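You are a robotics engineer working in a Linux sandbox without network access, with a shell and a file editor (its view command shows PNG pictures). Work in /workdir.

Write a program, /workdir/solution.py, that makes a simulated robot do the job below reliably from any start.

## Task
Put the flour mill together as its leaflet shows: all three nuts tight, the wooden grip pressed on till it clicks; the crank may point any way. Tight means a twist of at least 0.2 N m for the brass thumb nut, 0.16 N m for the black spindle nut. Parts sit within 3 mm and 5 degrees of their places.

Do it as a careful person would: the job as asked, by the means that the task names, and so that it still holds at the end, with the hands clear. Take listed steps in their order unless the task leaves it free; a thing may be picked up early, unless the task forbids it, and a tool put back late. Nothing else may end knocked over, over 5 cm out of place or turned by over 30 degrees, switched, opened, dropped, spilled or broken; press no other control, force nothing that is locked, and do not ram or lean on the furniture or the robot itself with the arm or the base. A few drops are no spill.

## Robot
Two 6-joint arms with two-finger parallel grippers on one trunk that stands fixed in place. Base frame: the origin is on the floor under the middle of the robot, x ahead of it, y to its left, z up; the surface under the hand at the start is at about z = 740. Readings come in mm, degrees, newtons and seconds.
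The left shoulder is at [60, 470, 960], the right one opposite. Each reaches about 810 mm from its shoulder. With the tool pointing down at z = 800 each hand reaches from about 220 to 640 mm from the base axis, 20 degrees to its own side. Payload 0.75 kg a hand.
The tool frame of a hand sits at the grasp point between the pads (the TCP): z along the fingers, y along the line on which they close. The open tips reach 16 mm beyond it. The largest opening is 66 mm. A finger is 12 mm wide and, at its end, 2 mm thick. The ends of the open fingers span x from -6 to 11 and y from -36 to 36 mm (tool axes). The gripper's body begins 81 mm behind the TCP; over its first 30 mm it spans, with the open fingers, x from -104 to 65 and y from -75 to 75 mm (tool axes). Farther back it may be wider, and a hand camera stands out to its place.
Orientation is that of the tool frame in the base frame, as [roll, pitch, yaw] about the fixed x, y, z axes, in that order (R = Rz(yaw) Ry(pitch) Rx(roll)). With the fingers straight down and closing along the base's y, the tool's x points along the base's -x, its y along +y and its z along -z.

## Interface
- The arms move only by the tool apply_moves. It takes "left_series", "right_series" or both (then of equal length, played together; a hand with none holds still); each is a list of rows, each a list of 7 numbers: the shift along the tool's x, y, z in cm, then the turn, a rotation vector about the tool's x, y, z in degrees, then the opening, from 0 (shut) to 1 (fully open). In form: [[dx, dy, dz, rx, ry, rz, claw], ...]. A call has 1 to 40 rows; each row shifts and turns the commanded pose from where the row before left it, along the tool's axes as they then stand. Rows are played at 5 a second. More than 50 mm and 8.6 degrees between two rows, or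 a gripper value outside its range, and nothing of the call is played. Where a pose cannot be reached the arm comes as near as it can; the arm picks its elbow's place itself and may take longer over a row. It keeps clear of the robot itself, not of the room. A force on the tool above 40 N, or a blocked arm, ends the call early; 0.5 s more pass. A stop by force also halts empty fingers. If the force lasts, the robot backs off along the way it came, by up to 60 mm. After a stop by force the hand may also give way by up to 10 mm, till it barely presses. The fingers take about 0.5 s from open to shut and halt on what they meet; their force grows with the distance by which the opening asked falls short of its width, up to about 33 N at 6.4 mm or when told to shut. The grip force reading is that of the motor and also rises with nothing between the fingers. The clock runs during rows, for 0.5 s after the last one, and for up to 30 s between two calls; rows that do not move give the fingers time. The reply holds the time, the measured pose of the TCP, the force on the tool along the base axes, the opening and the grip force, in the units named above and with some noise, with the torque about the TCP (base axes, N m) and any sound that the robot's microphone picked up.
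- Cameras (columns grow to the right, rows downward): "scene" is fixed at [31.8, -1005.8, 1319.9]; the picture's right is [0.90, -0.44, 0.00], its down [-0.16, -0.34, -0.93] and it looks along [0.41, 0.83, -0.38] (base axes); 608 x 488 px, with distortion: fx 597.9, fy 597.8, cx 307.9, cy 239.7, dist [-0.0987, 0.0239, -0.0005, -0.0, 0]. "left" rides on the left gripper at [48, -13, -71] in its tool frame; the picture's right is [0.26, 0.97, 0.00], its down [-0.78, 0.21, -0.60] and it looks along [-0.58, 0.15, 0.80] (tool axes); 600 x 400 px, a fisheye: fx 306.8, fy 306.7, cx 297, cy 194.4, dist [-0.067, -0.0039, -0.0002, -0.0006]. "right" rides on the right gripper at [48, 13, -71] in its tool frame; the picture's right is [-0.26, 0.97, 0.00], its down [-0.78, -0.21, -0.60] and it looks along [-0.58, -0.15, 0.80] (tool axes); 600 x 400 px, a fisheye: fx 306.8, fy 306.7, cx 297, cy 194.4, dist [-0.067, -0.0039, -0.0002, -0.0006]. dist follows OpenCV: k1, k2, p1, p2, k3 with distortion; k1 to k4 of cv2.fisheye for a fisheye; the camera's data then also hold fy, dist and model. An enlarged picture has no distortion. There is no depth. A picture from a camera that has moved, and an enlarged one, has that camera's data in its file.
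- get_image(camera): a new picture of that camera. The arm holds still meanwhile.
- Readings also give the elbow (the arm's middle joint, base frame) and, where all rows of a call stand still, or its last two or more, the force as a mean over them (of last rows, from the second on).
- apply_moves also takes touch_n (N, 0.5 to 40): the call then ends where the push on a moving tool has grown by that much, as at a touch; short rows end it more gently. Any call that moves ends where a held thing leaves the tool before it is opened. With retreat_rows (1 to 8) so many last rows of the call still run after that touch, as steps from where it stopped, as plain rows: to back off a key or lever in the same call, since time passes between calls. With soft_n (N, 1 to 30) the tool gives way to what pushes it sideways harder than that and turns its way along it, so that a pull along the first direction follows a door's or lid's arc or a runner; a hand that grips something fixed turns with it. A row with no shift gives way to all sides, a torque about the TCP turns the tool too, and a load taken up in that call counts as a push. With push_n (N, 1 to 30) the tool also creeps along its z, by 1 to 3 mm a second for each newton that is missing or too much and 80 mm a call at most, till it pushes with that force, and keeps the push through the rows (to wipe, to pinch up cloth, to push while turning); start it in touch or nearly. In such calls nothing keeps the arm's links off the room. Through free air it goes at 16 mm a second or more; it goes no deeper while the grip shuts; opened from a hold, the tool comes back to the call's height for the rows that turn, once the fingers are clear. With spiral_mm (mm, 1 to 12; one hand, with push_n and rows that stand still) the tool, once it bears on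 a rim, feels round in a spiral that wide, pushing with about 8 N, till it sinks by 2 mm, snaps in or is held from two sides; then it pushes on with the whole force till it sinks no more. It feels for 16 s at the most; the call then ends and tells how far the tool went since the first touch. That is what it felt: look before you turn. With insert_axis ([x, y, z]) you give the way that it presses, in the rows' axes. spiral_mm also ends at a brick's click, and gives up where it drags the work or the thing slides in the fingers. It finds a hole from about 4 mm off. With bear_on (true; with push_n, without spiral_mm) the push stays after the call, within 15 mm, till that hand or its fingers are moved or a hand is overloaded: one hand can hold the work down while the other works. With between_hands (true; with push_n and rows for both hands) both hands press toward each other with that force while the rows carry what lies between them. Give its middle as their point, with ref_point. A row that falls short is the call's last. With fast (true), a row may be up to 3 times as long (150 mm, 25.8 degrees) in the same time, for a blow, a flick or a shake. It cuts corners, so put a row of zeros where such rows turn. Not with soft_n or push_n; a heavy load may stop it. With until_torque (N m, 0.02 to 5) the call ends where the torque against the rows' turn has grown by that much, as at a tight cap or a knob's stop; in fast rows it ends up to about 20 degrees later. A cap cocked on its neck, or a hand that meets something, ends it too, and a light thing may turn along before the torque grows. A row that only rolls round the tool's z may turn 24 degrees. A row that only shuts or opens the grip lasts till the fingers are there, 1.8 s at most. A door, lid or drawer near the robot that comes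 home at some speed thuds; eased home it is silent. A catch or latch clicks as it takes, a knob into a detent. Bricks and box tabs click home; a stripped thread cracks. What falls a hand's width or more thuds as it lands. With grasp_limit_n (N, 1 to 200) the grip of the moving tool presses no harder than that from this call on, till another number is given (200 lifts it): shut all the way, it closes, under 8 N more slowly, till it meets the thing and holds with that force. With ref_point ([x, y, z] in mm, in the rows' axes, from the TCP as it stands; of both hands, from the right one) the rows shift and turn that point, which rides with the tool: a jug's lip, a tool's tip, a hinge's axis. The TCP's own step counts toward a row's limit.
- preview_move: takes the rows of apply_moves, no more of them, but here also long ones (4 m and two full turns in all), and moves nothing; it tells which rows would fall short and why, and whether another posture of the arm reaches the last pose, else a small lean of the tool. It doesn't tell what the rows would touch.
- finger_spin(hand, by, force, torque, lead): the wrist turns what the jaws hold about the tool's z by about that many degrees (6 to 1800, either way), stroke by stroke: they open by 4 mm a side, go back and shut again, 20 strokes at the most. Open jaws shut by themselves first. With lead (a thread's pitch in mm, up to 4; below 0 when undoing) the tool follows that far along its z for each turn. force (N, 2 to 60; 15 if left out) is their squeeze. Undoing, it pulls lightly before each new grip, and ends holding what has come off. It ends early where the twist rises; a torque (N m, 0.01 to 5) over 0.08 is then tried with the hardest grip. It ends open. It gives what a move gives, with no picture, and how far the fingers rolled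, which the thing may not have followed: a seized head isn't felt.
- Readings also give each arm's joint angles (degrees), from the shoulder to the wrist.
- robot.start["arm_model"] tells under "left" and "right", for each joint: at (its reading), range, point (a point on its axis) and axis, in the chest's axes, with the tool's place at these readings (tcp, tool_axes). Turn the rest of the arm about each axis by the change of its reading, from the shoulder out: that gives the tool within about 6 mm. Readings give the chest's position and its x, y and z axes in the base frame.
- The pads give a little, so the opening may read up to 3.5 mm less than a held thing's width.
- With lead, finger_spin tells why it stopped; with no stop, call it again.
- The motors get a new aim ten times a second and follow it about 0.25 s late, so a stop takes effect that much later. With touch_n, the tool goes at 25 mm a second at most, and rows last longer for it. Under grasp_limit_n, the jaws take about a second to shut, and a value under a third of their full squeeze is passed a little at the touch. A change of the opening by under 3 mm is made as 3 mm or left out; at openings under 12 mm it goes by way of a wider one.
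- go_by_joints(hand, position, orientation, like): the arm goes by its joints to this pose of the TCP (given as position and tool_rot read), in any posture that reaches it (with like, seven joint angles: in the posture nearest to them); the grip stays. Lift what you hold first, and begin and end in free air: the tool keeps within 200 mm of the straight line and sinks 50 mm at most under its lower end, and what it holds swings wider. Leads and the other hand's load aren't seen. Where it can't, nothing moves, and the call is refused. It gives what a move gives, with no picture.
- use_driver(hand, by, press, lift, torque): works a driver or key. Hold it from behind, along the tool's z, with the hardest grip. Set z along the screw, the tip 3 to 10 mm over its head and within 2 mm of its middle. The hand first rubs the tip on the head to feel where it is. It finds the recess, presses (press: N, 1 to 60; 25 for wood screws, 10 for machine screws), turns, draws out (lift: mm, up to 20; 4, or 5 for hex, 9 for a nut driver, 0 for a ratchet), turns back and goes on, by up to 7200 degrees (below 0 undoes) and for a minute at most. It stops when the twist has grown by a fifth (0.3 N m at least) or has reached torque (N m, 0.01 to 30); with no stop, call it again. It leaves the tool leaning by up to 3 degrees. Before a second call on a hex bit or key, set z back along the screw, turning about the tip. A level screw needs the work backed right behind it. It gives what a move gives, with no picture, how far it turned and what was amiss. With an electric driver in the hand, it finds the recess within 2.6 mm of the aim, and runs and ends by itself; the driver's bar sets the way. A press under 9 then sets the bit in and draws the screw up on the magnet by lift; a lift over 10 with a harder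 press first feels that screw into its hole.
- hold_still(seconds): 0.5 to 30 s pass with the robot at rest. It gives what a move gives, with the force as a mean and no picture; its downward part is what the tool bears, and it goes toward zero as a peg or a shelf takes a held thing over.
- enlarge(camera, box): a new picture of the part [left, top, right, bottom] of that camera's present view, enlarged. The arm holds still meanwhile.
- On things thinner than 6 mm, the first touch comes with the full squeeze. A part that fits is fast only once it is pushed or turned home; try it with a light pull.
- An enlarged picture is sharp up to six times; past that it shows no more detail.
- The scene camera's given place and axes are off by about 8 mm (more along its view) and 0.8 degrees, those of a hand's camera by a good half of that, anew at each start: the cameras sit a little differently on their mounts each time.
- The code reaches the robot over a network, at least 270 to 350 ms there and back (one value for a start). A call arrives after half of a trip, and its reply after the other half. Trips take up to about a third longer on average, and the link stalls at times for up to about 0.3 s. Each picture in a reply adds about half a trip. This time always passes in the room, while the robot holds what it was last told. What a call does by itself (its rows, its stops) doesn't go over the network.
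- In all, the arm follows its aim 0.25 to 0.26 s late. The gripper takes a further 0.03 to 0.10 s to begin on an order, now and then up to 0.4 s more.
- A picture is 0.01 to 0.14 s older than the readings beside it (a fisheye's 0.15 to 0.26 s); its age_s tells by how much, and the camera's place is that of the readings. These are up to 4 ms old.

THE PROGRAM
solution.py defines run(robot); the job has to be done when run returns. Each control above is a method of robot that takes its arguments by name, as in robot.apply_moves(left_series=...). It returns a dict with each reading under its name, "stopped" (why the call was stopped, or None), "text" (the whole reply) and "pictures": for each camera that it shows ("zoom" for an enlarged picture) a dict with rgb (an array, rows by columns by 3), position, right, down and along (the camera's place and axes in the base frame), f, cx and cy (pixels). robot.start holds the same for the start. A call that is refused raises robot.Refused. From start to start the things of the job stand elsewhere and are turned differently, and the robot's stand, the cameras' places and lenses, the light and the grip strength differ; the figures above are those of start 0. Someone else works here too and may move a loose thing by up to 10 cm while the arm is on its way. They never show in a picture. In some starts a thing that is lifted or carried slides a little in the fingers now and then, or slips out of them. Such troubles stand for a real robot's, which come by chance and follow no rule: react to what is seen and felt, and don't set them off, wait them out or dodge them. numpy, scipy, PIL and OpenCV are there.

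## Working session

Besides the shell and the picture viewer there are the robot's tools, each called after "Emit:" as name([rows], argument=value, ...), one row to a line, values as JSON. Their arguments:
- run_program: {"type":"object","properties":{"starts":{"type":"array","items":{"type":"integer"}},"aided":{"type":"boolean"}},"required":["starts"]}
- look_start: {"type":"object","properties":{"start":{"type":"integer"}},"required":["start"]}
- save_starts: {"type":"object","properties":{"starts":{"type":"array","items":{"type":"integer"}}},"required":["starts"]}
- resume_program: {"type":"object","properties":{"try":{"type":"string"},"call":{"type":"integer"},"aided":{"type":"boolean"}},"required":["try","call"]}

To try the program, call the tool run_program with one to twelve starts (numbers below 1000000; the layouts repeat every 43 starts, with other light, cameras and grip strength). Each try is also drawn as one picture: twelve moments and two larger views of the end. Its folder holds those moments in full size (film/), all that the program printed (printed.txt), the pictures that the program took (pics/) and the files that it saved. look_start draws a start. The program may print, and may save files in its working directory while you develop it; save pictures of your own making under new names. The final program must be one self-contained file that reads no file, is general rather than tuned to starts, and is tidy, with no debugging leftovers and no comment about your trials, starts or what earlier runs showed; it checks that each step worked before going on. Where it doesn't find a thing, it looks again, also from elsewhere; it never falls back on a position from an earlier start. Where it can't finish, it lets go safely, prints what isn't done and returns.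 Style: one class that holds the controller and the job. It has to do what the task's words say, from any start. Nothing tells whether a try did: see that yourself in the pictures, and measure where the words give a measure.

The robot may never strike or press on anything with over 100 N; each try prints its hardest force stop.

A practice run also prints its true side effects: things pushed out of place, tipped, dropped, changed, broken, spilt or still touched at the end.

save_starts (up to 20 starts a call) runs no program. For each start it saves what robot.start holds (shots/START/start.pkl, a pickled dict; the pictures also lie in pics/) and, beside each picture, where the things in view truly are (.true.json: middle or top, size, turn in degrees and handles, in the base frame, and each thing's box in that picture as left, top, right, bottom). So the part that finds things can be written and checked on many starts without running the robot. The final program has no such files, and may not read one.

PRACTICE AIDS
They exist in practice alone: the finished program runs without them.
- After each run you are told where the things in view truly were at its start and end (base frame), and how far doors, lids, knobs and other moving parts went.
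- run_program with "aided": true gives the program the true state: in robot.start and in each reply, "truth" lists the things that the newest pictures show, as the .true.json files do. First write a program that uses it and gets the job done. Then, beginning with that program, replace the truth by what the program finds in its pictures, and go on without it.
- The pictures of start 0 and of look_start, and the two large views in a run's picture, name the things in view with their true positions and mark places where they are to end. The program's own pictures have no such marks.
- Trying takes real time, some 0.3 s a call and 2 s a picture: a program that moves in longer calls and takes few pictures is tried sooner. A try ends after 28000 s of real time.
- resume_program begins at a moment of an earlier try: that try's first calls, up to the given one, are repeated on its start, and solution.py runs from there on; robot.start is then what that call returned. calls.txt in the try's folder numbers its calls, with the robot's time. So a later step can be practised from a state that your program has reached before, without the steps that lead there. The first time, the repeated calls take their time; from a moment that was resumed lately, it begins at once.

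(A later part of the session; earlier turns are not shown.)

```bash
cd /workdir && cat src/f_1_plan.py src/f_2_find.py src/f_3_drag.py
```

```text
    # ------------------------------------------------------------ planning

    def bones(self, name):
        return carry(self.pose(name), BONES[PARTS[name].kind])

    def obstacles(self, near, but=()):
        """The parts round a point, as their points in the base frame and their solids."""
        names = [name for name in self.parts() if name not in but and self.items[name].parent not in HANDS
                 and norm(self.bones(name)[:, :2] - near[:2], axis=1).min() < 200]
        return Record(points=np.vstack([np.zeros((1, 3)), *map(self.bones, names)]),
                      solids=[(self.model(name), inv(self.pose(name))) for name in names])

    def choose(self, hand, options, width, obstacles, floor):
        """The cheapest of (cost, tool poses, tag) once reach and clearance are counted in, as (cost, tag)."""
        arm, model, best = self.arms[hand], gripper(round(width)), (np.inf, None)
        corners = np.vstack([solid.corners for solid in model.solids])
        ground = np.select([corners[:, 2] > -40, np.arange(len(corners)) < 32], [np.inf, 6], -5)

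        def awkward(pose):
            swing, (straight, roll) = abs(wrap(facing(pose) - outward(arm, pose))), wrist_state(arm, pose)
            return (swing * (0.03 + 0.001 * (180 - lean(pose))) + 5 * max(abs(roll) - 150, swing - 160, 0)
                    + max(overreach(arm, pose) + 15, 0) ** 2 / 25 + max(straight + 5, 0) ** 2 / 3
                    + 3 * max(-np.sign(arm.shoulder[1]) * pose[1, 3] - 90, 0))

        def cramped(pose):
            """A cost for each finger and one for the rest of the hand."""
            spots, points = carry(pose, corners), carry(inv(pose), obstacles.points)
            gaps = np.min([spots[:, 2] - floor + ground, (spots[:, ::2] - PLATFORM).max(1) + 2,
                           *(distance(solid, carry(into, spots), True) for solid, into in obstacles.solids)], 0)
            rooms = np.array([min(distance(shape(solids=solids), points).min(), own.min())
                              for solids, own in zip((model.solids[:1], model.solids[1:2], model.solids[2:]), np.split(gaps, [16, 32]))])
            return 0.15 * (12 - rooms).clip(0) ** 2 + 30 * (2.5 - rooms).clip(0)

        for cost, poses, tag in sorted(((cost + max(map(awkward, poses)), poses, tag) for cost, poses, tag in options),
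                                       key=lambda option: option[0]):
            if cost >= best[0]:
                break
            worst = 0
            for pose in poses:
                worst = np.maximum(worst, cramped(pose))
                if cost + worst.sum() >= best[0]:
                    break
            else:
                best = cost + worst.sum(), tag
        return best

    def seat(self, name, yaw, out=0.0):
        """Where a part belongs, turned by yaw, or that far out along its way."""
        part = PARTS[name]
        return self.pose(part.on) @ flat(*(part.seat + out * part.way), yaw)

    def plan_place(self, name, hand, grasp):
        """The best yaw of the seat for this grasp, and how far above the seat the fingers have to let go."""
        part = PARTS[name]
        options = [(0.4 * drop, [self.seat(name, yaw, out) @ grasp for out in (drop, drop + 20, drop + 45, part.gates[0] + 8)
                                 if out <= part.gates[0] + 8], (yaw, drop))
                   for yaw in np.arange(0, 360, part.keyed or 10) for drop in range(0, part.drop + 1, 4)]
        return self.choose(hand, options, part.width + 6, self.obstacles(self.pose("body")[:3, 3], [name]), self.pose("body")[2, 3])

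    def plan_pick(self, name):
        """The hand, and the tool's pose in the part's frame, that suit both the picking and the placing best."""
        part, pose, plans = PARTS[name], self.pose(name), []
        obstacles = self.obstacles(pose[:3, 3], [name])
        for hand in HANDS:
            for tilt in part.tilts:
                for yaw in part.yaws:
                    grasp = pointing(part.spot + rise(tilt) * Z, yaw, tilt) @ frame(-PAD)
                    turns = [flat(0, 0, 0, turn) @ grasp for turn in np.arange(0, 360, 10 if part.width > 50 else part.period or 10)]
                    cost, turned_grasp = self.choose(hand, [(0.35 * tilt, [pose @ turn], turn) for turn in turns],
                                                     min(part.width + 20, 66), obstacles, self.bones(name)[:, 2].min())
                    plans.append((cost, hand, turned_grasp))
        best = (np.inf, None, None)
        for cost, hand, grasp in sorted(plans, key=lambda plan: plan[0]):
            if cost < best[0]:
                best = min(best, (cost + self.plan_place(name, hand, grasp)[0], hand, grasp), key=lambda plan: plan[0])
        return best

    def plan_lay(self, name, hand, grasp, leans):
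        """The cost and pose for laying a part down on the free strip of the table, tipped by the first of two angles if that can be."""
        part, shoulder, options = PARTS[name], self.arms[hand].shoulder, []
        sites = [np.array([x, np.copysign(y, shoulder[1]), TABLE]) for x, y in SITES]
        obstacles = self.obstacles(sites[0], [name])
        for (rank, site), tipped, swing in product(enumerate(sites), leans, range(-180, 180, 30)):
            place = flat(0, 0, 0, bearing(site - shoulder) + swing) @ resting(part.kind, tipped)
            place = flat(*site - carry(place @ grasp, PAD) * [1, 1, 0]) @ place
            if (lean(place @ grasp) > 119 and (tipped % 180 == 0 or abs(swing) == 90)
                    and norm(obstacles.points[:, :2] - site[:2], axis=1).min() > 70):
                options.append((150 * (tipped != leans[0]) + 3 * rank, [place @ grasp], place))
        return self.choose(hand, options, part.width + 8, obstacles, TABLE)

    def plan_turn(self, name):
        """The cost, hand and grasp that bring a fallen part a step nearer to upright, and the pose to lay it down in."""
        part, pose, bones, plans = PARTS[name], self.pose(name), BONES[PARTS[name].kind], [(np.inf, None, None, None)]
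        step = np.argmin(np.abs(np.array(part.rests) - lean(pose)))
        tipped, obstacles = part.rests[step], self.obstacles(pose[:3, 3], [name])
        turns = ([(flat(0, 0, 0, turn), 0) for turn in range(0, 360, 15)] if tipped == 180 else
                 [(flat(0, 0, 0, bearing(-pose[2]) + roll), abs(roll)) for roll in (0, -12, 12, -25, 25)])
        for hand, tilt, way, y, low in product(HANDS, np.arange(tipped - 60, min(tipped + 46, 181), 15), (1, -1),
                                               {part.spot[1], -part.spot[1]}, [part.spot[2], *np.arange(20, part.spot[2] - 10, 20)]):
            z = low + rise(tilt)
            spot = min(abs(y) + part.width / 2 - 11, 0), y, z if tilt <= 90 else bones[:, 2].max() + 2.5 - z
            grasp = pointing(spot, 90 - 90 * way, way * tilt) @ frame(-PAD)
            if distance(gripper(part.width + 8), carry(inv(grasp), bones)).min() > 0:
                tools = [(0.3 * abs(tipped - tilt) + 2 * roll, flat(0, 0, 0.2 * roll) @ pose @ turn @ grasp, turn) for turn, roll in turns]
                cost, (tool, turn) = self.choose(hand, [(cost, [tool], (tool, turn)) for cost, tool, turn in tools],
                                                 min(part.width + 20, 66), obstacles, self.bones(name)[:, 2].min())
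                if cost < min(plan[0] for plan in plans):
                    more, place = self.plan_lay(name, hand, grasp, part.rests[step - 1:step + 1])
                    if place is not None:
                        plans.append((cost + more, hand, inv(pose) @ tool, place @ inv(turn)))
        return min(plans, key=lambda plan: plan[0])

    def flight(self, hand, goal):
        """Waypoints that take a hand and its load to a goal, over all that stands on the way."""
        arm, start = self.arms[hand], self.pose(hand)
        load = carry(self.items[arm.held].pose, BONES[PARTS[arm.held].kind]) if arm.held else np.zeros((0, 3))
        load = np.vstack([load, [0, 0, 16]])
        hang = max(-(load @ pose[2, :3]).min() for pose in (start, goal))
        span = max(norm((load @ pose[:2, :3].T), axis=1).max() for pose in (start, goal))
        share = np.linspace(0, 1, int(norm(gap(goal, start)[:2]) / 30) + 2)
        spots = start[:3, 3] + share[:, None] * (goal - start)[:3, 3]
        tops = np.vstack([self.bones(name) for name in self.parts() if name != arm.held] + [np.zeros(3)])
        aside, lowest = norm(tops[:, :2] - spots[:, None, :2], axis=2), TABLE + (45 if arm.held else 106)
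        needs = (tops[:, 2] - 1.2 * np.maximum(aside - max(span + 45, 110), 0)).max(1).clip(lowest) + hang + 20
        spots[:, 2] = np.maximum(spots[:, 2], needs)
        for k in range(1, len(spots) - 1):
            spots[k, 2] = max(spots[k, 2], min(spots[:k, 2].max(), spots[k:, 2].max()))
        return [blend(arm, start, goal, part, spot) for part, spot in zip(share, spots)] + [goal]

    def travel(self, hand, goal, also=None):
        """Takes a hand to a goal while the other may go to its own."""
        goals = {hand: goal} if also is None else {hand: goal, other(hand): also}
        if not self.move({hand: self.flight(hand, goal) for hand, goal in goals.items()}):
            self.check_hold(hand)
            if self.reply["stopped"]:
                raise Setback("the way was blocked")

    def post(self, hand):
        """Where an idle hand waits, with its camera on the mill."""
        centre, arm = self.pose("body")[:3, 3], self.arms[hand]
        return viewpoint(arm, centre + 150 * Z, bearing(centre - arm.shoulder), 30, 310)

    # ------------------------------------------------------------ finding the parts

    def station(self, hand, spot, away=400):
        """The tool pose from which a hand's camera overlooks a spot on the table."""
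        arm = self.arms[hand]
        return viewpoint(arm, np.r_[spot, TABLE], bearing(spot - arm.shoulder[:2]), 0, away)

    def trial(self, view, kind, pose):
        """Fits a shape to a picture near a pose in the base frame, without learning from it."""
        (camera, twist), model, radius = self.locate(view.camera), SHAPES[kind], norm(BONES[kind] @ pose[:2, :3].T, axis=1).max()
        into, tilt = inv(camera), 0.5 + 3 * (kind in self.fallen) + np.sqrt(np.diag(twist @ self.covariance @ twist.T)[3:5].max())
        axes, ray = np.kron(np.eye(2), into[:3, :3]), np.r_[carry(into, pose[:3, 3]), 0, 0, 0]
        spread = [1 + 0.03 * radius] * 3 + [tilt, tilt, max(3, 180 / radius)]
        fit = align(view, model, into @ pose, self.screens(view, None),
                    axes * np.square(spread) @ axes.T + np.outer(ray, ray) * (9 / norm(ray)) ** 2)
        if not fit:
            return Record(kind=kind, pose=pose, score=0.0)
        showing = min(fit.count / max(len(visible(view, model, fit.pose, [])[0]), 1), 1)
        afloat = max(hovering(kind, camera @ fit.pose, self.things()) - 8, 0) if kind in self.fallen else 0
        return Record(kind=kind, pose=camera @ fit.pose, score=merit(fit) * showing ** 0.3 - 0.015 * afloat)

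    def guesses(self, hand, pictures, names):
        """What may be one of the named parts in the first of some pictures; close-ups check it and join the pictures."""
        wide, camera, known, found = pictures[0], self.pose(hand + " camera"), self.things(), []

        def free(spots):
            near = norm(spots[:, :2] - self.arms[hand].shoulder[:2], axis=1) < 730
            return near & (clearance(known, spots * [1, 1, 0] + (TABLE + 15) * Z) > 0)

        def perched(spots):
            return clearance(known, spots * [1, 1, 0] + (TABLE + 30) * Z) < -14

        cases = {(part.kind, *case): 360 if case[0] % 180 else part.period for part in map(PARTS.get, names)
                 for case in (product(part.rests, (10, 50)) if part.kind in self.fallen else [(0, 10 * (part.kind != "body"))])}
        for (kind, tipped, height), period in cases.items():
            rest = flat(0, 0, TABLE + height) @ resting(kind, tipped) @ flat(0, 0, 0, tipped / 3)
            poses = sweep(wide, SHAPES[kind], rest, period, camera, perched if height > 10 else free, self.screens(wide, None))
            rough = [guess for guess in (self.trial(wide, kind, pose) for pose in poses[:8])
                     if guess.score > 0.35 and not any(overlap(guess, thing) for thing in known)]
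            scores, places = np.array([guess.score for guess in rough]), np.array([guess.pose[:2, 3] for guess in rough])
            for best in peaks(scores, places, 4, 12):
                points = carry(rough[best].pose, BONES[kind])
                views = [view for view in pictures[1:] if inside(view, project(view, carry(inv(camera), points)), 10).all()
                         and (view.f[0] > 4 * self.lenses[hand].f[0] or np.ptp(points, axis=0).max() > 90)]
                if not views:
                    views = [self.shoot(hand, points, 100)]
                    pictures += views
                view = max(views, key=lambda view: view.f[0])
                found.append(self.trial(view, kind, rough[best].pose))
                view.blurred, view.grains = {}, {}
        return found

    def things(self):
        return [Record(kind=PARTS[name].kind, pose=self.pose(name)) for name in self.parts()]

    def missing(self, names):
        return [name for name in names if not self.known(name)]

    def adopt(self, guesses, names, least):
        """Shares the guesses out among the missing parts and enters those that score well enough."""
        names, known = self.missing(names), self.things()
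        open_guesses = [guess for guess in guesses if guess.score > 0.4 and not any(overlap(guess, thing) for thing in known)]
        for guess in best_choice(open_guesses, [PARTS[name].kind for name in names]):
            if guess.score >= least:
                name = next(name for name in self.missing(names) if PARTS[name].kind == guess.kind)
                pose = guess.pose if guess.kind in self.fallen else flat(*guess.pose[:3, 3], heading(guess.pose))
                pose = flat(0, 0, max(TABLE - carry(pose, BONES[guess.kind])[:, 2].min(), 0)) @ pose
                self.enter(name, None, pose, self.on_table(name, pose, 8, 4, 5))
        return len(self.missing(names)) < len(names)

    def search(self, names, spots, away=400):
        """Overlooks spots on the table in turn until the named parts are found; gives all the guesses made."""
        guesses = []
        for spot in np.array(spots, float):
            if not self.missing(names):
                break
            hand = HANDS[int(spot[1] < 0)]
            self.travel(hand, self.station(hand, spot, away), self.post(other(hand)) if self.known("body") else None)
            if self.known("body"):
                self.look(hand, "body")
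            pictures = [self.shoot(hand, np.r_[spot, TABLE] + 0.44 * away * np.array([X, Y, -X, -Y]))]
            for _ in range(2):
                guesses += self.guesses(hand, pictures, self.missing(names))
                if not self.adopt(guesses, names, 0.8):
                    break
        self.adopt(guesses, names, 0.56)
        return guesses

    def find(self, name):
        """Looks for a lost part round its last place, then for all loose parts all over the table."""
        last = self.items[name].pose[:2, 3] if name in self.items else np.array([550, 0])
        self.fallen.add(PARTS[name].kind)
        guesses = self.search([name], [last]) + self.search([name], last + [(0, 70), (0, -70), (-70, 0)], 340)
        if not self.known(name):
            self.survey()
            self.adopt(guesses, [name], 0.45)
        if not self.known(name):
            raise Setback(f"the {name} was not found")

    def survey(self):
        loose = [name for name in PARTS if name != "body" and name not in self.mounted()]
        for name in set(loose) & set(self.items):
            self.items[name].lost = True
        for spots, away in ROUNDS:
            self.search(loose, spots, away)

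    def find_mill(self):
        """Finds the mill's body; its front is the side with the drawer's mouth, or the one that was so before."""
        former = self.pose("body") if "body" in self.items else None
        x, y = (550, 0) if former is None else former[:2, 3]
        for spots, away in [([(x, y + 40), (x, y - 40)], 400), *ROUNDS]:
            self.search(["body"], spots, away)
        if not self.known("body"):
            raise Setback("the mill's body was not found")
        body, ahead, mouths = self.pose("body"), 0 if former is None else heading(former), []
        self.enter("body", None, flat(*body[:2, 3], TABLE, ahead + wrap(heading(body) - ahead, 180)), [20, 20, 1, 0.05, 0.05, 4])
        self.move({hand: self.flight(hand, self.station(hand, body[:2, 3])) for hand in HANDS})
        for hand in HANDS:
            view = self.shoot(hand, self.bones("body"))
            self.match(view, "body")
            mouths.append(agreement(view, [inv(self.pose(view.camera)) @ self.pose("body")], *outline(MOUTH, X), 2)[0])
        if former is None and max(mouths) < 0.3:
            self.items["body"].pose = self.pose("body") @ flat(0, 0, 0, 180)
        say("mouths", mouths)

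    # ------------------------------------------------------------ bringing the mill within reach

    def fetch_mill(self, stand):
        """Slides the mill along the table by its side rods, to an x, y and heading."""
        for _ in range(9):
            body = self.pose("body")
            way, turn = stand[:2] - body[:2, 3], wrap(stand[2] - heading(body))
            if norm(way) < 15 and abs(turn) < 8:
                return
            legs = np.ceil(max(norm(way) / 125, abs(turn) / 38))
            self.drag(flat(*(body[:2, 3] + way / [legs, 1]), body[2, 3], heading(body) + turn / legs))
        raise Setback("the mill could not be brought within reach")

    def rod_grasp(self, hand, goal):
        """The side rod nearer to a hand, and a grasp of it whose pads face the pull; both in the mill's frame."""
        body, arm = self.pose("body"), self.arms[hand]
        side = 1 if (body[1, 1] > 0) == (hand == "left") else -1
        rod, options = np.array([0, 64 * side, 80]), []
        for tilt in (30, 37, 44, 52):
            for swing in range(-60, 61, 10):
                grasp = pointing(rod, swing - 90 * side, tilt)
                options.append((0.2 * abs(swing) + 0.1 * tilt, [body @ grasp, goal @ grasp, blend(
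                    arm, body @ grasp, goal @ grasp, 0.5, carry((body + goal) / 2, rod))], grasp))
        return rod, self.choose(hand, options, 30, self.obstacles(body[:3, 3], ["body"]), body[2, 3])[1]

    def drag(self, goal):
        rods, grasps = zip(*(self.rod_grasp(hand, goal) for hand in HANDS))

        def holding(body, back=0.0):
            return {hand: [body @ grasp @ frame((0, 0, -back))] for hand, grasp in zip(HANDS, grasps)}

        self.move({hand: self.flight(hand, poses[0]) for hand, poses in holding(self.pose("body"), 70).items()})
        for hand in HANDS:
            if not self.look(hand, "body"):
                self.lose("body")
                raise Setback("the mill is not where it was")
        for arm in self.arms.values():
            arm.opening = 36
        self.move(holding(self.pose("body")), 15)
        self.squeeze(left=0, right=0)
        start = body = self.pose("body")
        spots = [carry(inv(self.pose(hand)) @ body, rod) for hand, rod in zip(HANDS, rods)]
        held = all(1 < arm.width < 9 for arm in self.arms.values())
        for share in (0.3, 0.65, 1, 1):
            if held and (norm(gap(goal, body)[:2]) > 7 or abs(gap(goal, body)[5]) > 5):
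                held = self.move(holding(flat(0, 0, 3) @ nudge(start, share * gap(goal, start))), 10, contact=True)
                left, right = (carry(self.pose(hand), spot) for hand, spot in zip(HANDS, spots))
                body = flat(*(left + right)[:2] / 2, body[2, 3], bearing((left - right) * rods[0][1]) - 90)
        self.enter("body", None, body, [6, 6, 1, 0.1, 0.1, 4] if held else [15, 15, 1, 0.1, 0.1, 8])
        self.move({hand: [self.pose(hand)] for hand in HANDS})
        self.squeeze(left=36, right=36)
        self.move({hand: [self.pose(hand) @ frame((0, 0, -70))] for hand in HANDS})
        self.squeeze(left=66, right=66)
        for hand in HANDS:
            self.look(hand, "body")
```

```bash
cd /workdir && cat src/f_4_parts.py
```

```text
    # ------------------------------------------------------------ picking

    def mounted(self):
        return [name for name in self.parts() if self.items[name].parent in PARTS]

    def check_hold(self, hand):
        arm = self.arms[hand]
        if arm.held and (arm.width < max(PARTS[arm.held].width - 6, 0.3) or "left the tool" in str(self.reply["stopped"])):
            raise Setback(f"the {arm.held} slipped out")

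    def grasp(self, name, cost, hand, grasp):
        """Closes a hand on a part as planned."""
        if cost > 600:
            raise Setback(f"the {name} cannot be taken where it is")
        part, arm = PARTS[name], self.arms[hand]

        def above(lift):
            return flat(0, 0, lift) @ self.pose(name) @ grasp

        clear = self.bones(name)[:, 2].max() - carry(above(0), 16 * Z)[2] + 10
        arm.opening = 66
        self.travel(hand, above(clear + 50), self.post(other(hand)))
        for lift in (clear, 0):
            self.loosen(name, self.on_table(name, self.pose(name), 1, 0.3, 1))
            if not self.look(hand, name) and name not in self.mounted():
                self.lose(name)
                raise Setback(f"the {name} is not where it was")
            if not lift:
                self.squeeze(**{hand: part.width + (7 if name in self.mounted() else 20)})
            self.move({hand: [above(lift)]}, 12)
        for _ in range(2):
            off = gap(self.pose(hand), above(0))
            touching = self.reply[hand + "_wrist_force"][2] > 12
            if touching and off[2] > 4:
                raise Setback(f"the fingers met something on their way to the {name}")
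            if norm(off[:3]) > 1.5 and not touching:
                self.move({hand: [above(0)]})
        self.squeeze(**{hand: 0})
        if not max(part.width - 5, 0.3) < arm.width < part.width + 5:
            raise Setback(f"the fingers missed the {name}")
        held = inv(self.pose(hand)) @ self.pose(name)
        held[1, 3] = inv(grasp)[1, 3]
        arm.held, arm.taken = name, Record(pose=self.pose(name), hold=held, on_mill=name in self.mounted())
        if not arm.taken.on_mill:
            self.places[name] = arm.taken.pose
        self.enter(name, hand, held, [1, 0.7, 1, 1.5, 2, 2])

    def lift(self, name, hand):
        """Lifts a grasped part off the table, or draws it off the mill, and sees how it sits in the fingers."""
        part, taken, shift = PARTS[name], self.arms[hand].taken, 25 * Z
        if taken.on_mill:
            way = self.pose("body")[:3, :3] @ part.way
            shift = way * (part.gates[0] + 16 - gap(taken.pose, self.seat(name, 0))[:3] @ way)
        self.move({hand: [flat(*shift) @ self.pose(hand)]}, 12)
        self.check_hold(hand)
        if not self.look(hand, name):
            raise Setback(f"the {name} does not show in the fingers")
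        self.check_slide(name, hand)

    def check_slide(self, name, hand):
        slid = gap(inv(self.items[name].pose), inv(self.arms[hand].taken.hold))
        if norm(slid[:3]) > 8 or norm(slid[3:5]) > 22:
            raise Setback(f"the {name} slid in the fingers")

    def open_up(self, hand, top):
        """Lets the arm's strain go, opens the fingers and lifts them over a height."""
        arm = self.arms[hand]
        self.move({hand: [self.pose(hand)]})
        self.squeeze(**{hand: max(arm.width, PARTS[arm.held].width if arm.held else 0) + 7})
        arm.held = None
        self.move({hand: [flat(0, 0, max(top - carry(self.pose(hand), 16 * Z)[2], 0) + 20) @ self.pose(hand)]}, 15)
        self.squeeze(**{hand: 66})

    def set_down(self, hand):
        """Puts a held part down on its place on the table."""
        arm, name = self.arms[hand], self.arms[hand].held
        place = self.places[name]

        def above(lift):
            goal = place @ inv(self.items[name].pose)
            return flat(0, 0, lift) @ (goal if lean(goal) > 115 else place @ inv(arm.taken.hold))

        if norm(gap(self.pose(hand), above(0))[[0, 1, 3, 4, 5]]) > 20:
            self.travel(hand, above(25))
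            self.look(hand, name)
        for lift, contact in ((6, False), (-1.5, True)):
            self.move({hand: [above(lift)]}, 8, contact=contact)
            self.check_hold(hand)
        self.enter(name, None, place, self.on_table(name, place, 3, 1.5, 5))
        self.open_up(hand, self.bones(name)[:, 2].max())

    def stand_up(self, name):
        """Turns a part that has fallen over upright again, a quarter turn at a time."""
        for _ in range(5):
            if lean(self.pose(name)) < 40:
                return
            cost, hand, grasp, place = self.plan_turn(name)
            self.grasp(name, cost, hand, grasp)
            self.lift(name, hand)
            self.places[name] = place
            self.set_down(hand)
        raise Setback(f"the {name} does not stand up")

    def free_hands(self):
        """Leaves both hands open and empty after a setback."""
        for hand, arm in self.arms.items():
            try:
                self.check_hold(hand)
                if arm.held:
                    self.set_down(hand)
            except Setback:
                self.lose(arm.held)
                arm.held = None
            if arm.opening < 66:
                self.open_up(hand, carry(self.pose(hand), 16 * Z)[2] + 20)

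    # ------------------------------------------------------------ placing

    def sight(self, name, hand, gate):
        """Measures a held part against the mill, with its own hand's camera and with the other one from the side."""
        self.loosen("body", [0.2, 0.2, 0.05, 0.01, 0.01, 0.05])
        self.loosen(name, [0.1, 0.1, 0.1, 0.2, 0.3, 0.1])
        if PARTS[name].on != "body":
            self.loosen(PARTS[name].on, [0, 0, 0, 0, 0, 2])
        rest = [key for key in self.mounted() if key != "drawer"]
        own = self.look(hand, name, ["body"], rest)
        side = self.look(other(hand), name, [], ["body", *rest], [self.seat(name, 0, gate)[:3, 3] - 30 * Z])
        if not own and not side:
            raise Setback(f"the {name} does not show in the fingers")
        self.check_slide(name, hand)

    def miss(self, name, yaw, out):
        """How far a part's leading end is from a place on its way to the seat: along that way, and across it."""
        part = PARTS[name]
        way, nose = self.pose("body")[:3, :3] @ part.way, -part.way * (BONES[part.kind] @ -part.way).max()
        off = carry(self.pose(name), nose) - carry(self.seat(name, yaw, out), nose)
        return off @ way, norm(np.cross(off, way))

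    def lag(self, name, yaw):
        """How far out of its seat the hindmost point of a part's leading end is."""
        part, bones = PARTS[name], BONES[PARTS[name].kind]
        front = bones[bones @ part.way < (bones @ part.way).min() + 5]
        return ((carry(inv(self.seat(name, yaw)) @ self.pose(name), front) - front) @ part.way).max()

    def lead(self, name, yaw, out, pace=8, contact=False, **options):
        """Leads a held part to that far out of its seat; tells how far out it then is."""
        hand = self.items[name].parent
        self.move({hand: [self.seat(name, yaw, out) @ inv(self.items[name].pose)]}, pace, rest=2, contact=contact, **options)
        self.check_hold(hand)
        return self.miss(name, yaw, 0)[0]

    def stir(self, name, yaw, size):
        """Bears lightly on a held part while it circles and rocks a little, so that it may find its way."""
        hand, way, out = self.items[name].parent, PARTS[name].way, self.miss(name, yaw, 0)[0]
        self.lead(name, yaw, out)
        self.play({hand: [self.seat(name, yaw + 2.5 * size * np.sin(1.5 * angle), out - min(angle * 2, 5))
                          @ frame(size * np.sin(angle / 4) * carry(frame(turn=np.degrees(angle) * way), Y))
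                          @ inv(self.items[name].pose) for angle in np.linspace(0, 4 * np.pi, 20)[1:]]}, contact=True)
        self.check_hold(hand)

    def line_up(self, name, hand, yaw, gate):
        """Brings a held part just short of a gate, in line with its seat."""
        if not 9 < self.miss(name, yaw, gate)[0] < 22:
            self.lead(name, yaw, gate + 11)
        self.sight(name, hand, gate)
        self.lead(name, yaw, gate + 4)
        self.sight(name, hand, gate)
        for _ in range(6):
            out = self.lead(name, yaw, gate + 2)
            if out > gate + 4 and self.reply[hand + "_wrist_force"] @ self.pose("body")[:3, :3] @ PARTS[name].way > 11:
                gate = out
                self.lead(name, yaw, gate + 8)
            elif self.miss(name, yaw, gate + 2)[1] < 0.6:
                break
        say("   miss", np.round(self.miss(name, yaw, gate + 2), 2), gap(self.pose(name), self.seat(name, yaw, gate + 2)).round(2))

    def pass_gate(self, name, hand, yaw, gate):
        for attempt in range(4):
            self.line_up(name, hand, yaw, gate)
            self.lead(name, yaw, max(gate - 8, -2), 4, True)
            for size in (1 + 0.6 * attempt, 0):
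                self.look(hand, name)
                say("   gate", gate, "lag %.1f" % self.lag(name, yaw))
                if self.lag(name, yaw) < max(gate - 3, 3, PARTS[name].thread + 1.4):
                    return
                if size:
                    self.stir(name, yaw, size)
        raise Setback(f"the {name} does not go on")

    def descend(self, name, yaw, goal):
        """Leads a held part on to that far out of its seat, or firmly home; tells how far out it ends."""
        for attempt in range(6):
            out = self.lead(name, yaw, goal or -2, 8, True, touch_n=22)
            say("   out", out)
            if out < (goal + 4 if goal else 0.8):
                break
            if out > 4:
                self.stir(name, yaw, 1 + 0.3 * attempt)
        return out

    def enter_seated(self, name, yaw):
        part = PARTS[name]
        self.enter(name, part.on, flat(*part.seat, yaw), [0.6, 0.6, 0.7, 0.4, 0.4, 3 * bool(part.period)])

    def withdraw(self, hand):
        self.open_up(hand, max(self.bones(name)[:, 2].max() for name in ("body", *self.mounted())))
        self.travel(hand, self.post(hand))

    def place(self, name, hand):
        """Takes a held part to its seat and lets go; gives how far out of its seat it may be at most."""
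        part = PARTS[name]
        self.look(other(hand), "body")
        yaw, drop = self.plan_place(name, hand, inv(self.items[name].pose))[1]
        self.travel(hand, self.seat(name, yaw, part.gates[0] + 16) @ inv(self.items[name].pose))
        for gate in part.gates:
            if gate > drop:
                self.pass_gate(name, hand, yaw, gate)
        out = self.descend(name, yaw, drop + part.thread)
        self.enter_seated(name, yaw)
        self.withdraw(hand)
        return max(out, 0) + 4

    def behold(self, points):
        """Both hands' pictures of some points on the mill."""
        views = []
        self.loosen("body", [0.3, 0.3, 0.05, 0.01, 0.01, 0.1])
        for hand in HANDS:
            views.append(self.shoot(hand, np.vstack([*points, carry(self.pose("body"), level(oblong(-40, 40, -64, 64), 56))])))
            self.match(views[-1], "body", self.jolt("body"))
        return views

    def judge(self, views, name, pose, jolt):
        """How well some pictures show a part within a jolt of a pose on its parent."""
        item = self.items[name]
        former, item.pose = item.pose, pose
        fits = [fit for fit in (self.fit(view, name, jolt)[0] for view in views) if fit and fit.count]
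        item.pose = former
        return np.average([merit(fit) for fit in fits], weights=[fit.count ** 0.5 for fit in fits]) if fits else 0

    def follow_turn(self, name):
        """Finds anew how a part stands that is free to turn on the spindle."""
        item, jolt = self.items[name], np.r_[PARTS[name].sag * np.array([0.05, 0.05, 0.05, 0.6, 0.6]), 7]
        poses = [item.pose @ flat(0, 0, 0, turn) for turn in np.arange(0, PARTS[name].period, 20)]
        views = self.behold([carry(self.pose(item.parent) @ pose, BONES[name]) for pose in poses])
        item.pose = max(poses, key=lambda pose: self.judge(views, name, pose, jolt))
        self.loosen(name, jolt)
        for view in views:
            self.match(view, name)
        say("   turn", name, heading(self.pose(name)) - 90, lean(item.pose))

    def inspect(self, name, most):
        """How far out of its seat, up to the most given, both hands' cameras show a part; infinite if they don't."""
        part, item = PARTS[name], self.items[name]
        if part.on == "crank":
            self.follow_turn("crank")
        views = self.behold([self.bones(name) + out * self.pose(part.on)[:3, :3] @ part.way for out in (0, most)])

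        def case(out, jolt):
            pose = nudge(item.pose, np.r_[out * part.way, 0, 0, 0])
            return Record(score=self.judge(views, name, pose, jolt) - 0.1 * any(jolt), pose=pose, jolt=jolt)

        cases = [case(out, [0] * 6) for out in np.arange(0, most + 2, 2.5)]
        if max(case.score for case in cases) < 0.7:
            cases += [case(out, [2, 2, 2, 5, 5, 5 * bool(part.period)]) for out in np.arange(2, most + 5, 7)]
        say("   inspect", name, np.round([case.score for case in cases], 2))
        best = max(cases, key=lambda case: case.score)
        item.pose = best.pose
        if best.score < part.least:
            return np.inf
        self.loosen(name, best.jolt)
        for view in views:
            self.match(view, name)
        say("   seat", name, (item.pose[:3, 3] - part.seat).round(2), "lean %.1f yaw %.1f" % (lean(item.pose), heading(item.pose)))
        return max((item.pose[:3, 3] - part.seat) @ part.way, 0.6 * (lean(item.pose) - part.sag))
```

```bash
cd /workdir && cat src/f_5_nuts.py src/f_6_job.py src/x_exp.py src/y_run.py src/z_dev.py
```

```text
    # ------------------------------------------------------------ screwing and pressing

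    def roll(self, hand, turn, rest=0, **options):
        """Rolls a hand about its own axis, clockwise from behind; tells whether it went all the way."""
        count, claw = int(abs(turn) / 23.9) + 1, self.arms[hand].opening / 66
        rows = [[0, 0, 0, 0, 0, float(turn) / count, claw]] * count + [[0] * 6 + [claw]] * rest
        self.note(self.robot.apply_moves(**{hand + "_series": rows}, **options))
        return not self.reply["stopped"]

    def straddle(self, name, hand, angle):
        """Opens the fingers, winds the wrist to an angle and centres it over a nut, as low as its seat allows."""
        part, arm = PARTS[name], self.arms[hand]
        self.squeeze(**{hand: part.width + 10})
        if not self.roll(hand, angle - arm.joints[5] * arm.axes[5] @ arm.tool[:3, 2]):
            raise Setback("the wrist was blocked")
        self.loosen(name, [0.1, 0.1, 1.5, 0, 0, 0])
        if not self.look(hand, name, [], ["body", "bridge"]):
            self.lose(name)
            raise Setback(f"the {name} does not show on its rod")
        for _ in range(5):
            spot = carry(self.pose(part.on), [*self.items[name].pose[:2, 3], part.seat[2] + 21.5])
            goal = pointing(spot, facing(self.pose(hand)))
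            off = gap(self.pose(hand), goal)
            if norm(off[:2]) < 1.2 and abs(off[2]) < 2.5:
                break
            self.move({hand: [goal]}, 12)
        say("   nut", self.items[name].pose[:3, 3].round(1), "off", off[:3].round(1))

    def wrench(self, name, hand):
        """Turns a snug nut on in small steps with the hardest grip; tells whether it is then tight."""
        self.straddle(name, hand, -20)
        self.squeeze(**{hand: 0})
        twists = []
        while len(twists) < 20 and (len(twists) < 4 or max(twists) > 0.12):
            self.roll(hand, 1.5, 3)
            twists.append(-self.arms[hand].read[:3, 2] @ self.reply[hand + "_wrist_torque"])
            if twists[-1] > 1.65 * PARTS[name].torque:
                break
        say("   twists", np.round(twists, 2))
        return max(twists) > 1.35 * PARTS[name].torque

    def tighten(self, name):
        """Runs a nut down its thread stroke by stroke, with a light grip, and pulls it tight."""
        part, spot = PARTS[name], self.pose(name)[:3, 3]
        hand = min(HANDS, key=lambda hand: norm(spot - self.arms[hand].shoulder))
        self.arms[hand].opening = part.width + 10
        self.travel(hand, pointing(spot + 55 * Z, bearing(spot - self.arms[hand].shoulder)), self.post(other(hand)))
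        for stroke in range(14):
            self.straddle(name, hand, -150)
            self.squeeze(**{hand: part.width - 3.5})
            if (not self.roll(hand, 300, until_torque=0.08) or stroke > 8) and self.wrench(name, hand):
                self.squeeze(**{hand: part.width + 10})
                break
        else:
            raise Setback(f"the {name} does not get tight")
        self.withdraw(hand)
        self.items[name].pose[2, 3] = part.seat[2]
        if self.inspect(name, part.thread) > 2.5:
            raise Setback(f"the {name} is not down on its seat")

    def press_home(self, name):
        """Presses on a part's top with the shut fingers, harder step by step, till it clicks."""
        height, plans = self.model(name).solids[0].outer[-1, 1], []
        top = carry(self.pose(name), height * Z)
        for hand, arm in self.arms.items():
            poses = {tilt: pointing(top, bearing(top - arm.shoulder), tilt) @ frame(-TIP) for tilt in (0, 10, 20)}
            plans.append((*self.choose(hand, [(tilt, [pose], pose) for tilt, pose in poses.items()], 0,
                                       self.obstacles(top, [name]), TABLE), hand))
        _, touch, hand = min(plans, key=lambda plan: plan[0])

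        def above(lift):
            return flat(*(carry(self.pose(name), height * Z) - top + lift * Z)) @ touch

        self.travel(hand, above(30), self.post(other(hand)))
        for camera in (hand, other(hand)):
            self.look(camera, name, [PARTS[name].on], ["body", "spindle nut"])
        self.squeeze(**{hand: 0})
        for _ in range(5):
            if norm(gap(self.pose(hand), above(5))[:2]) > 1 or self.pose(hand)[2, 3] > above(12)[2, 3]:
                self.move({hand: [above(5)]}, 8)
        for depth in range(2, 34, 2):
            if self.clicked or not self.move({hand: [above(-depth)]}, 4, rest=2, contact=True):
                break
            if self.reply[hand + "_wrist_force"][2] > 35 or self.pose(hand)[2, 3] < above(-14)[2, 3]:
                break
        self.move({hand: [above(10)]}, 6)
        self.withdraw(hand)
        self.items[name].pose[2, 3] = PARTS[name].seat[2]
        if self.inspect(name, 5) > 2.5:
            self.lose(name)
            raise Setback(f"the {name} is not down on its pin")
        if not self.clicked:
            raise Setback(f"the {name} has not clicked")

    # ------------------------------------------------------------ the job

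    def check_seat(self, name, most):
        """Notes whether a part, at most that far out, is on its seat, or a nut on its thread."""
        out = self.inspect(name, most)
        if out == np.inf:
            self.lose(name)
        elif out < PARTS[name].thread + PARTS[name].near:
            self.seated.add(name)
        return name in self.seated

    def recover(self, name):
        """Looks for a lost part: on its way to the seat if it was last there, then on the table."""
        part = PARTS[name]
        if name in self.items and self.miss(name, 0, 0)[1] < 25:
            self.move({hand: self.flight(hand, self.post(hand)) for hand in HANDS})
            self.enter_seated(name, heading(inv(self.pose(part.on)) @ self.pose(name)))
            self.check_seat(name, part.gates[0] + 4)
        if not self.known(name):
            self.find(name)

    def put_on(self, name):
        """Brings a part to its seat, or a nut to its thread."""
        if PARTS[name].on != "body" and name not in self.mounted():
            self.follow_turn(PARTS[name].on)
        self.stand_up(name)
        cost, hand, grasp = self.plan_pick(name)
        self.grasp(name, cost, hand, grasp)
        self.clicked = False
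        if PARTS[name].kind in ("shaft", "pillar"):  # these would not go back onto their pegs
            self.places[name] = self.plan_lay(name, hand, grasp, [0])[1]
        self.lift(name, hand)
        if not self.check_seat(name, self.place(name, hand)):
            raise Setback(f"the {name} is not in its place")

    def mount(self, name):
        """Does the leaflet's step for one part."""
        if not self.known(name):
            self.recover(name)
        if name not in self.seated:
            self.put_on(name)
        if PARTS[name].thread:
            self.tighten(name)
        if name == "grip" and not self.clicked:
            self.press_home(name)

    def insist(self, step, *arguments):
        """Tries a step anew after each setback, up to eight times."""
        for attempt in range(8):
            try:
                if not self.known("body"):
                    self.find_mill()
                return step(*arguments)
            except Setback as setback:
                say(f"note {setback}")
                self.free_hands()
                if attempt == 7 or attempt > 4:
                    raise

    def calibrate(self):
        """Learns how each hand's camera sits from the sight of its fingers."""
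        self.move({hand: [self.station(hand, np.array([550, y]))] for hand, y in zip(HANDS, (40, -40))})
        for hand in HANDS:
            self.match(self.shoot(hand, carry(self.pose(hand), [(0, -50, 16), (0, 50, 16), (0, 0, -20)])), hand + " fingers")

    def assemble(self):
        self.calibrate()
        self.insist(self.survey)
        self.insist(self.fetch_mill, DOCK)
        for name in list(PARTS)[1:]:
            self.insist(self.mount, name)
            if name == "drawer":
                self.insist(self.fetch_mill, BENCH)
            self.done.append(name)

    def work(self):
        """Does the job, or as much of it as can be done."""
        try:
            self.assemble()
            print("The mill is put together.")
        except Exception as error:
            print(f"Stopped, as {error}. Not done:", ", ".join(name for name in list(PARTS)[1:] if name not in self.done))
            self.free_hands()
def experiment(s):
    mount, fetch = s.mount, s.fetch_mill
    if not s.resumed:
        s.calibrate()
        s.insist(s.survey)
        for n in s.parts():
            T = s.pose(n); B = s.bones(n); c = (B.min(0) + B.max(0)) / 2
            ts = [t for t in s.robot.start.get("truth", []) if NAMES.get(t["name"]) == PARTS[n].kind]
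            e = min([norm(c[:2] - t["centre"][:2]) for t in ts] + [999])
            if ts and e > 14: say("note survey", n, c.round(), "off by %.0f" % e)
        say("note missing", s.missing(PARTS))
        s.checkpoint("survey")
    if "drawer" not in s.seated: s.insist(s.fetch_mill, DOCK); s.tell("body"); s.checkpoint("body")
    for n in list(PARTS)[1:]:
        if n in s.done: continue
        s.insist(s.mount, n)
        s.tell(n)
        if n == "drawer": s.insist(s.fetch_mill, BENCH); s.tell(n, "body")
        s.done.append(n)
        s.checkpoint(n)
    s.tell("crank"); print("all done")


def run(robot):
    MillAssembler(robot).work()


# ================================================================ DEV ONLY
import pickle, time, os, traceback
np.set_printoptions(precision=2, suppress=True, linewidth=220)
LOG = open("log.txt", "w")
def say(*a):
    print(*a, file=LOG); LOG.flush()


NAMES={'red mill body':'body','flour drawer':'drawer','grey millstone':'grey stone','brass bush':'bush','drive shaft':'shaft','beige millstone':'beige stone','wooden stone casing':'casing','copper hopper':'hopper','black pillar':'pillar','red bridge bar':'bridge','mill crank':'crank','brass thumb nut':'thumb nut','black spindle nut':'spindle nut','wooden crank grip':'grip'}


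class Tap:
    def __init__(s, robot):
        s.robot, s.start, s.Refused, s.calls = robot, robot.start, robot.Refused, []
        s.true, s.offset = {}, 0; s.keep("start", {}, robot.start)
    def keep(s, name, kw, r):
        d = {k: v for k, v in r.items() if k != "pictures"}
        d["pictures"] = {c: {k: v for k, v in p.items() if k != "rgb"} for c, p in r.get("pictures", {}).items()}
        s.calls.append((name, kw, d))
    def __getattr__(s, name):
        def call(**kw):
            r = getattr(s.robot, name)(**kw); s.keep(name, kw, r)
            notes = [l for l in r["text"].split("\n") if l and not l.startswith(("left_", "right_", "t:", "chest", "truth")) and "joints allow" not in l and "stops so far" not in l]
            for t in r.get("truth", []):
                if t["name"] in NAMES: s.true.setdefault(NAMES[t["name"]], [])
            for n in {NAMES.get(t["name"]) for t in r.get("truth", [])} - {None}: s.true[n] = [t for t in r["truth"] if NAMES.get(t["name"]) == n]
            if name not in ("get_image", "enlarge") and (notes or r["stopped"]): say("   #%d" % (len(s.calls) - 1), name, r["stopped"], " | ".join(notes)[:400])
            return r
        return call


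class Dev(MillAssembler):
    def __init__(s, robot):
        s.views, s.fits, s.number = [], [], 0
        super().__init__(robot)
    def shoot(s, camera, *a, **k):
        v = super().shoot(camera, *a, **k); s.number += 1; v.number = s.number
        v.canvas = v.rgb.astype("u1").copy(); v.call = len(s.robot.calls) - 1
        s.views.append(v); s.flush(3)
        return v
    def flush(s, keep):
        while len(s.views) > keep:
            v = s.views.pop(0); cv2.imwrite("v%03d.jpg" % v.number, v.canvas[..., ::-1], [cv2.IMWRITE_JPEG_QUALITY, 88])
    def match(s, view, name, *a, **k):
        before = inv(s.pose(view.camera)) @ s.pose(name); t = time.process_time()
        global align
        real, got = align, []
        def spy(*args):
            got.append((args, real(*args))); return got[-1][1]
        align = spy
        try: score = super().match(view, name, *a, **k)
        finally: align = real
        after = inv(s.pose(view.camera)) @ s.pose(name)
        args, fit = min(got, key=lambda g: norm(gap(g[1].pose, after)) if g[1] else 0) if score else got[0]
        if fit:
            after = inv(s.pose(view.camera)) @ s.pose(name); took = not np.allclose(after, before); R = s.pose(view.camera)[:3, :3]; g = gap(fit.pose, before)
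            say("   v%03d %-5s %-13s %s %.2f n%4d u%.1f" % (view.number, view.camera[:5], name, ("ok " if args is got[0][0] else "JLT") if took else "REJ", fit.score, fit.count, norm(fit.unknowns)), np.r_[R @ g[:3], R @ g[3:]].round(1), "%.1fs" % (time.process_time() - t))
            P, T = visible(view, args[1], fit.pose, args[3], 5)
            for u, v in project(view, carry(fit.pose, P)).round().astype(int): view.canvas[v:v + 2, u] = (0, 255, 0) if took else (255, 0, 255)
            s.fits.append(dict(view=view.number, camera=view.camera, name=name, before=before, pose=fit.pose, cov=args[4], score=fit.score, took=took,
                               world={n: inv(s.pose(view.camera)) @ s.pose(n) for n in [*s.parts(), *HANDS]}, widths={h: a.width for h, a in s.arms.items()}, cam=s.pose(view.camera)))
        else: say("   v%03d %-5s %-13s hidden" % (view.number, view.camera[:5], name))
        return score
    def play(s, paths, *a, **k):
        ok = super().play(paths, *a, **k)
        for h, p in paths.items():
            e = gap(s.pose(h), p[-1])
            say("   #%d %-5s to" % (len(s.robot.calls) - 1, h), p[-1][:3, 3].round(0), "err", e.round(1), "F", np.round(s.reply[h + "_wrist_force"]), "w", s.reply[h + "_width"], *(["strain", s.arms[h].strain.round(1)] if k.get("contact") else []))
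        return ok
    def squeeze(s, **k):
        super().squeeze(**k); say("   #%d squeeze" % (len(s.robot.calls) - 1), k, [(s.reply[h + "_width"], s.reply[h + "_finger_force"]) for h in k])
    def plan_pick(s, name):
        t = time.process_time(); c, h, g = r = super().plan_pick(name); T = s.pose(name) @ g
        say("   plan", name, h, "cost %.1f tilt %.0f swing %.0f" % (c, 180 - lean(T), wrap(facing(T) - outward(s.arms[h], T))), "place %.1f %s" % (lambda c, t: (c, np.array(t)))(*s.plan_place(name, h, g)), "%.1fs" % (time.process_time() - t))
        return r
    def plan_turn(s, name):
        t = time.process_time(); c, h, g, p = r = super().plan_turn(name)
        if h: say("   plan_turn", name, h, "cost %.1f lean %.0f -> %.0f tool tilt %.0f -> %.0f" % (c, lean(s.pose(name)), lean(p), 180 - lean(s.pose(name) @ g), 180 - lean(p @ g)), p[:3, 3].round(), "%.1fs" % (time.process_time() - t))
        return r
    def adopt(s, guesses, names, least):
        if s.fallen: say("   guesses", [(g.kind, round(g.score, 2), round(lean(g.pose)), *g.pose[:3, 3].round().tolist()) for g in sorted(guesses, key=lambda g: -g.score)[:5]])
        return super().adopt(guesses, names, least)
    def roll(s, hand, turn, *a, **k):
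        ok = super().roll(hand, turn, *a, **k)
        if abs(turn) > 5: say("   #%d roll %.0f ->" % (len(s.robot.calls) - 1, turn), s.arms[hand].joints[5], s.pose(hand)[:3, 3].round(1), "F", np.round(s.reply[hand + "_wrist_force"]), "w", s.arms[hand].width, s.reply[hand + "_finger_force"])
        return ok
    def tell(s, *names):
        for n in names:
            T = s.pose(n); B = s.bones(n); c = (B.min(0) + B.max(0)) / 2
            say("   est", n, c.round(1), "z %.1f..%.1f yaw %.1f lean %.1f" % (B[:, 2].min(), B[:, 2].max(), heading(T) - 90, lean(T)), "true", [(t["centre"], t["foot_top_z"], t["yaw"], t.get("tilt")) for t in s.robot.true.get(PARTS[n].kind, [])])
    def checkpoint(s, tag):
        pickle.dump({k: v for k, v in s.__dict__.items() if k not in ("robot", "views", "fits", "number")} | {"start": s.robot.start}, open("state_%s.pkl" % tag.replace(" ", ""), "wb"))
        say("checkpoint", tag, "call", len(s.robot.calls) - 1 + s.robot.offset)
    def close(s):
        s.flush(0); pickle.dump((s.robot.calls, s.fits), open("tap.pkl", "wb"))
        for h, a in s.arms.items(): say(h, "flaws", a.flaws, "mount", gap(s.items[h + " camera"].pose, a.mount))
        say("cpu", time.process_time())


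def traced(name):
    inner = getattr(MillAssembler, name)
    def outer(s, *a, **k):
        say("> %s #%d t%.0f" % (name, len(s.robot.calls) - 1, s.reply["t"]), *[x for x in a if isinstance(x, (str, int, float))])
        try: return inner(s, *a, **k)
        except Setback as e:
            say("! Setback in", name, e); raise
    setattr(Dev, name, outer)
for _n in ("survey", "stand_up", "search", "find_mill", "fetch_mill", "drag", "grasp", "set_down", "place", "pass_gate", "find", "tighten", "press_home", "recover", "verify", "thread", "screw", "assemble", "release", "inspect"):
    if hasattr(MillAssembler, _n): traced(_n)


def from_truth(s):
    for t in s.robot.start["truth"]:
        if t["name"] in NAMES:
            n = NAMES[t["name"]]; T = flat(*t["centre"][:2], t["foot_top_z"][0], t["yaw"] + 90)
            if n in ("pillar", "thumb nut"): n += " 2" if n + " 1" in s.items else " 1"
            s.enter(n, None, T @ flat(2, 38, 0) if n == "crank" else T, [2, 2, 1, .05, .05, 1.5 * bool(PARTS[n].period)])


def run(robot):
    tap = Tap(robot)
    if "arm_model" in robot.start and robot.start["t"] < 0.01: job = Dev(tap); job.resumed = None
    else:
        file, call = open("/workdir/resume.txt").read().split(); state = pickle.load(open(file, "rb"))
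        job = Dev.__new__(Dev); job.clicked = False; job.fallen = set(); tap.start, tap.offset = state.pop("start"), int(call); job.__dict__.update(state, robot=tap, views=[], fits=[], number=0, resumed=file.split("state_")[1][:-4])
    try: experiment(job)
    except Exception: say(traceback.format_exc()); print(traceback.format_exc().strip().split("\n")[-1][-200:])
    finally: job.close()
```

```bash
cd /workdir && cat /tmp/drawer.py /tmp/sub.py /tmp/hist.py; for s in 7 8 10 12; do echo == $s; timeout 60 python3 /tmp/drawer.py 042_start$s | tail -12; done; ls runs | tail -12; cat dev/brief.sh
```

```text
import sys,pickle,numpy as np
c,f=pickle.load(open(f'/workdir/runs/{sys.argv[1]}/tap.pkl','rb')); last=None
for k,(n,kw,r) in enumerate(c):
    T={t['name']:t for t in r.get('truth',[])}
    if 'flour drawer' in T and 'red mill body' in T:
        b,d=T['red mill body'],T['flour drawer']; a=np.radians(b['yaw']+90); v=np.array(d['centre'][:2])-b['centre'][:2]
        row=(round(v@[np.cos(a),np.sin(a)]),b['centre'][:2],b['yaw'],b.get('tilt'),d['centre'][2],d.get('tilt'))
        if last is None or abs(row[0]-last[0])>1 or np.abs(np.array(row[1])-last[1]).max()>2:
            last=row
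            if abs(v@[-np.sin(a),np.cos(a)])<10: print(k,*row)
def sub(file, old, new, count=1):
    s=open('/workdir/src/'+file).read()
    assert s.count(old)>=1, (file, old)
    open('/workdir/src/'+file,'w').write(s.replace(old,new,count))
import sys,pickle
c,f=pickle.load(open(f'/workdir/runs/{sys.argv[1]}/tap.pkl','rb')); prev={}
lo,hi=int(sys.argv[2]),int(sys.argv[3])
for k,(n,kw,r) in enumerate(c):
    cnt={}
    for t in r.get('truth',[]):
        if any(a in t['name'] for a in sys.argv[4:]):
            i=cnt[t['name']]=cnt.get(t['name'],0)+1
            d=(t['centre'],t['yaw'],t.get('tilt'),t['foot_top_z'])
            seen=prev.setdefault(t['name'],[])
            if d not in seen[-3:]:
                seen.append(d)
                if lo<=k<=hi: print(k,'t%.0f'%r.get('t',0),t['name'],*d)
== 7
122 -140 [399.0, 12.0] -29.0 0 770.0 0
125 -137 [399.0, 12.0] -29.0 0 771.0 0
126 -139 [399.0, 12.0] -29.0 0 770.0 0
128 -135 [399.0, 12.0] -29.0 0 769.0 0
131 -128 [399.0, 12.0] -29.0 0 772.0 0
133 -35 [399.0, 13.0] -29.0 1 770.0 0
135 -33 [401.0, 15.0] -29.0 1 772.0 1
138 -31 [400.0, 14.0] -29.0 0 768.0 0
148 -32 [381.0, 12.0] -35.0 0 768.0 0
149 -35 [336.0, 7.0] -32.0 0 769.0 0
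150 -36 [304.0, 0.0] -29.0 1 770.0 1
152 -37 [302.0, 3.0] -30.0 0 768.0 0
== 8
100 -152 [398.0, 6.0] -28.0 0 773.0 1
103 -141 [398.0, 6.0] -28.0 0 771.0 1
106 -138 [398.0, 6.0] -28.0 0 771.0 0
109 -140 [398.0, 6.0] -28.0 0 770.0 1
111 -137 [398.0, 6.0] -28.0 0 771.0 0
112 -127 [398.0, 6.0] -28.0 0 770.0 0
114 -33 [398.0, 7.0] -28.0 1 771.0 0
118 -30 [399.0, 6.0] -27.0 0 768.0 0
128 -31 [382.0, 6.0] -33.0 0 769.0 0
129 -34 [334.0, 2.0] -30.0 0 769.0 0
130 -37 [302.0, 0.0] -27.0 0 769.0 0
== 10
162 -152 [411.0, 33.0] -27.0 0 769.0 0
165 -141 [411.0, 33.0] -27.0 0 770.0 0
168 -138 [411.0, 33.0] -27.0 0 770.0 0
170 -140 [411.0, 33.0] -27.0 0 769.0 0
171 -137 [411.0, 33.0] -27.0 0 770.0 0
172 -140 [411.0, 33.0] -27.0 0 768.0 0
174 -128 [411.0, 33.0] -27.0 0 771.0 0
176 -32 [411.0, 34.0] -27.0 0 769.0 0
189 -33 [389.0, 26.0] -36.0 0 768.0 0
190 -36 [338.0, 12.0] -30.0 0 769.0 0
191 -41 [297.0, 0.0] -28.0 0 769.0 0
566 -39 [295.0, 1.0] -29.0 0 768.0 0
== 12
114 -147 [401.0, 4.0] -27.0 0 777.0 1
117 -142 [401.0, 4.0] -27.0 0 768.0 0
120 -137 [401.0, 4.0] -27.0 0 769.0 0
125 -139 [401.0, 4.0] -27.0 0 769.0 0
126 -136 [401.0, 4.0] -27.0 0 765.0 0
129 -132 [401.0, 4.0] -27.0 0 771.0 1
131 -30 [401.0, 4.0] -27.0 0 769.0 1
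145 -30 [384.0, 5.0] -35.0 0 768.0 0
146 -34 [337.0, 3.0] -33.0 0 769.0 0
147 -36 [303.0, -3.0] -30.0 0 769.0 0
904 -36 [295.0, -3.0] -35.0 0 769.0 0
039_start6
040_start1
040_start7
040_start8
040_start9
041_start0
042_start10
042_start11
042_start12
042_start7
042_start8
042_start9
#!/bin/bash
grep "^>\|^!\|plan \|inspect \|twists \|gate \|seat \|miss \|  out \|checkpoint\|Error\|apply_moves\|finger_spin\|JLT\|note " /workdir/runs/$1*/log.txt | grep -v "^> inspect" | cut -c1-${2:-130}
```

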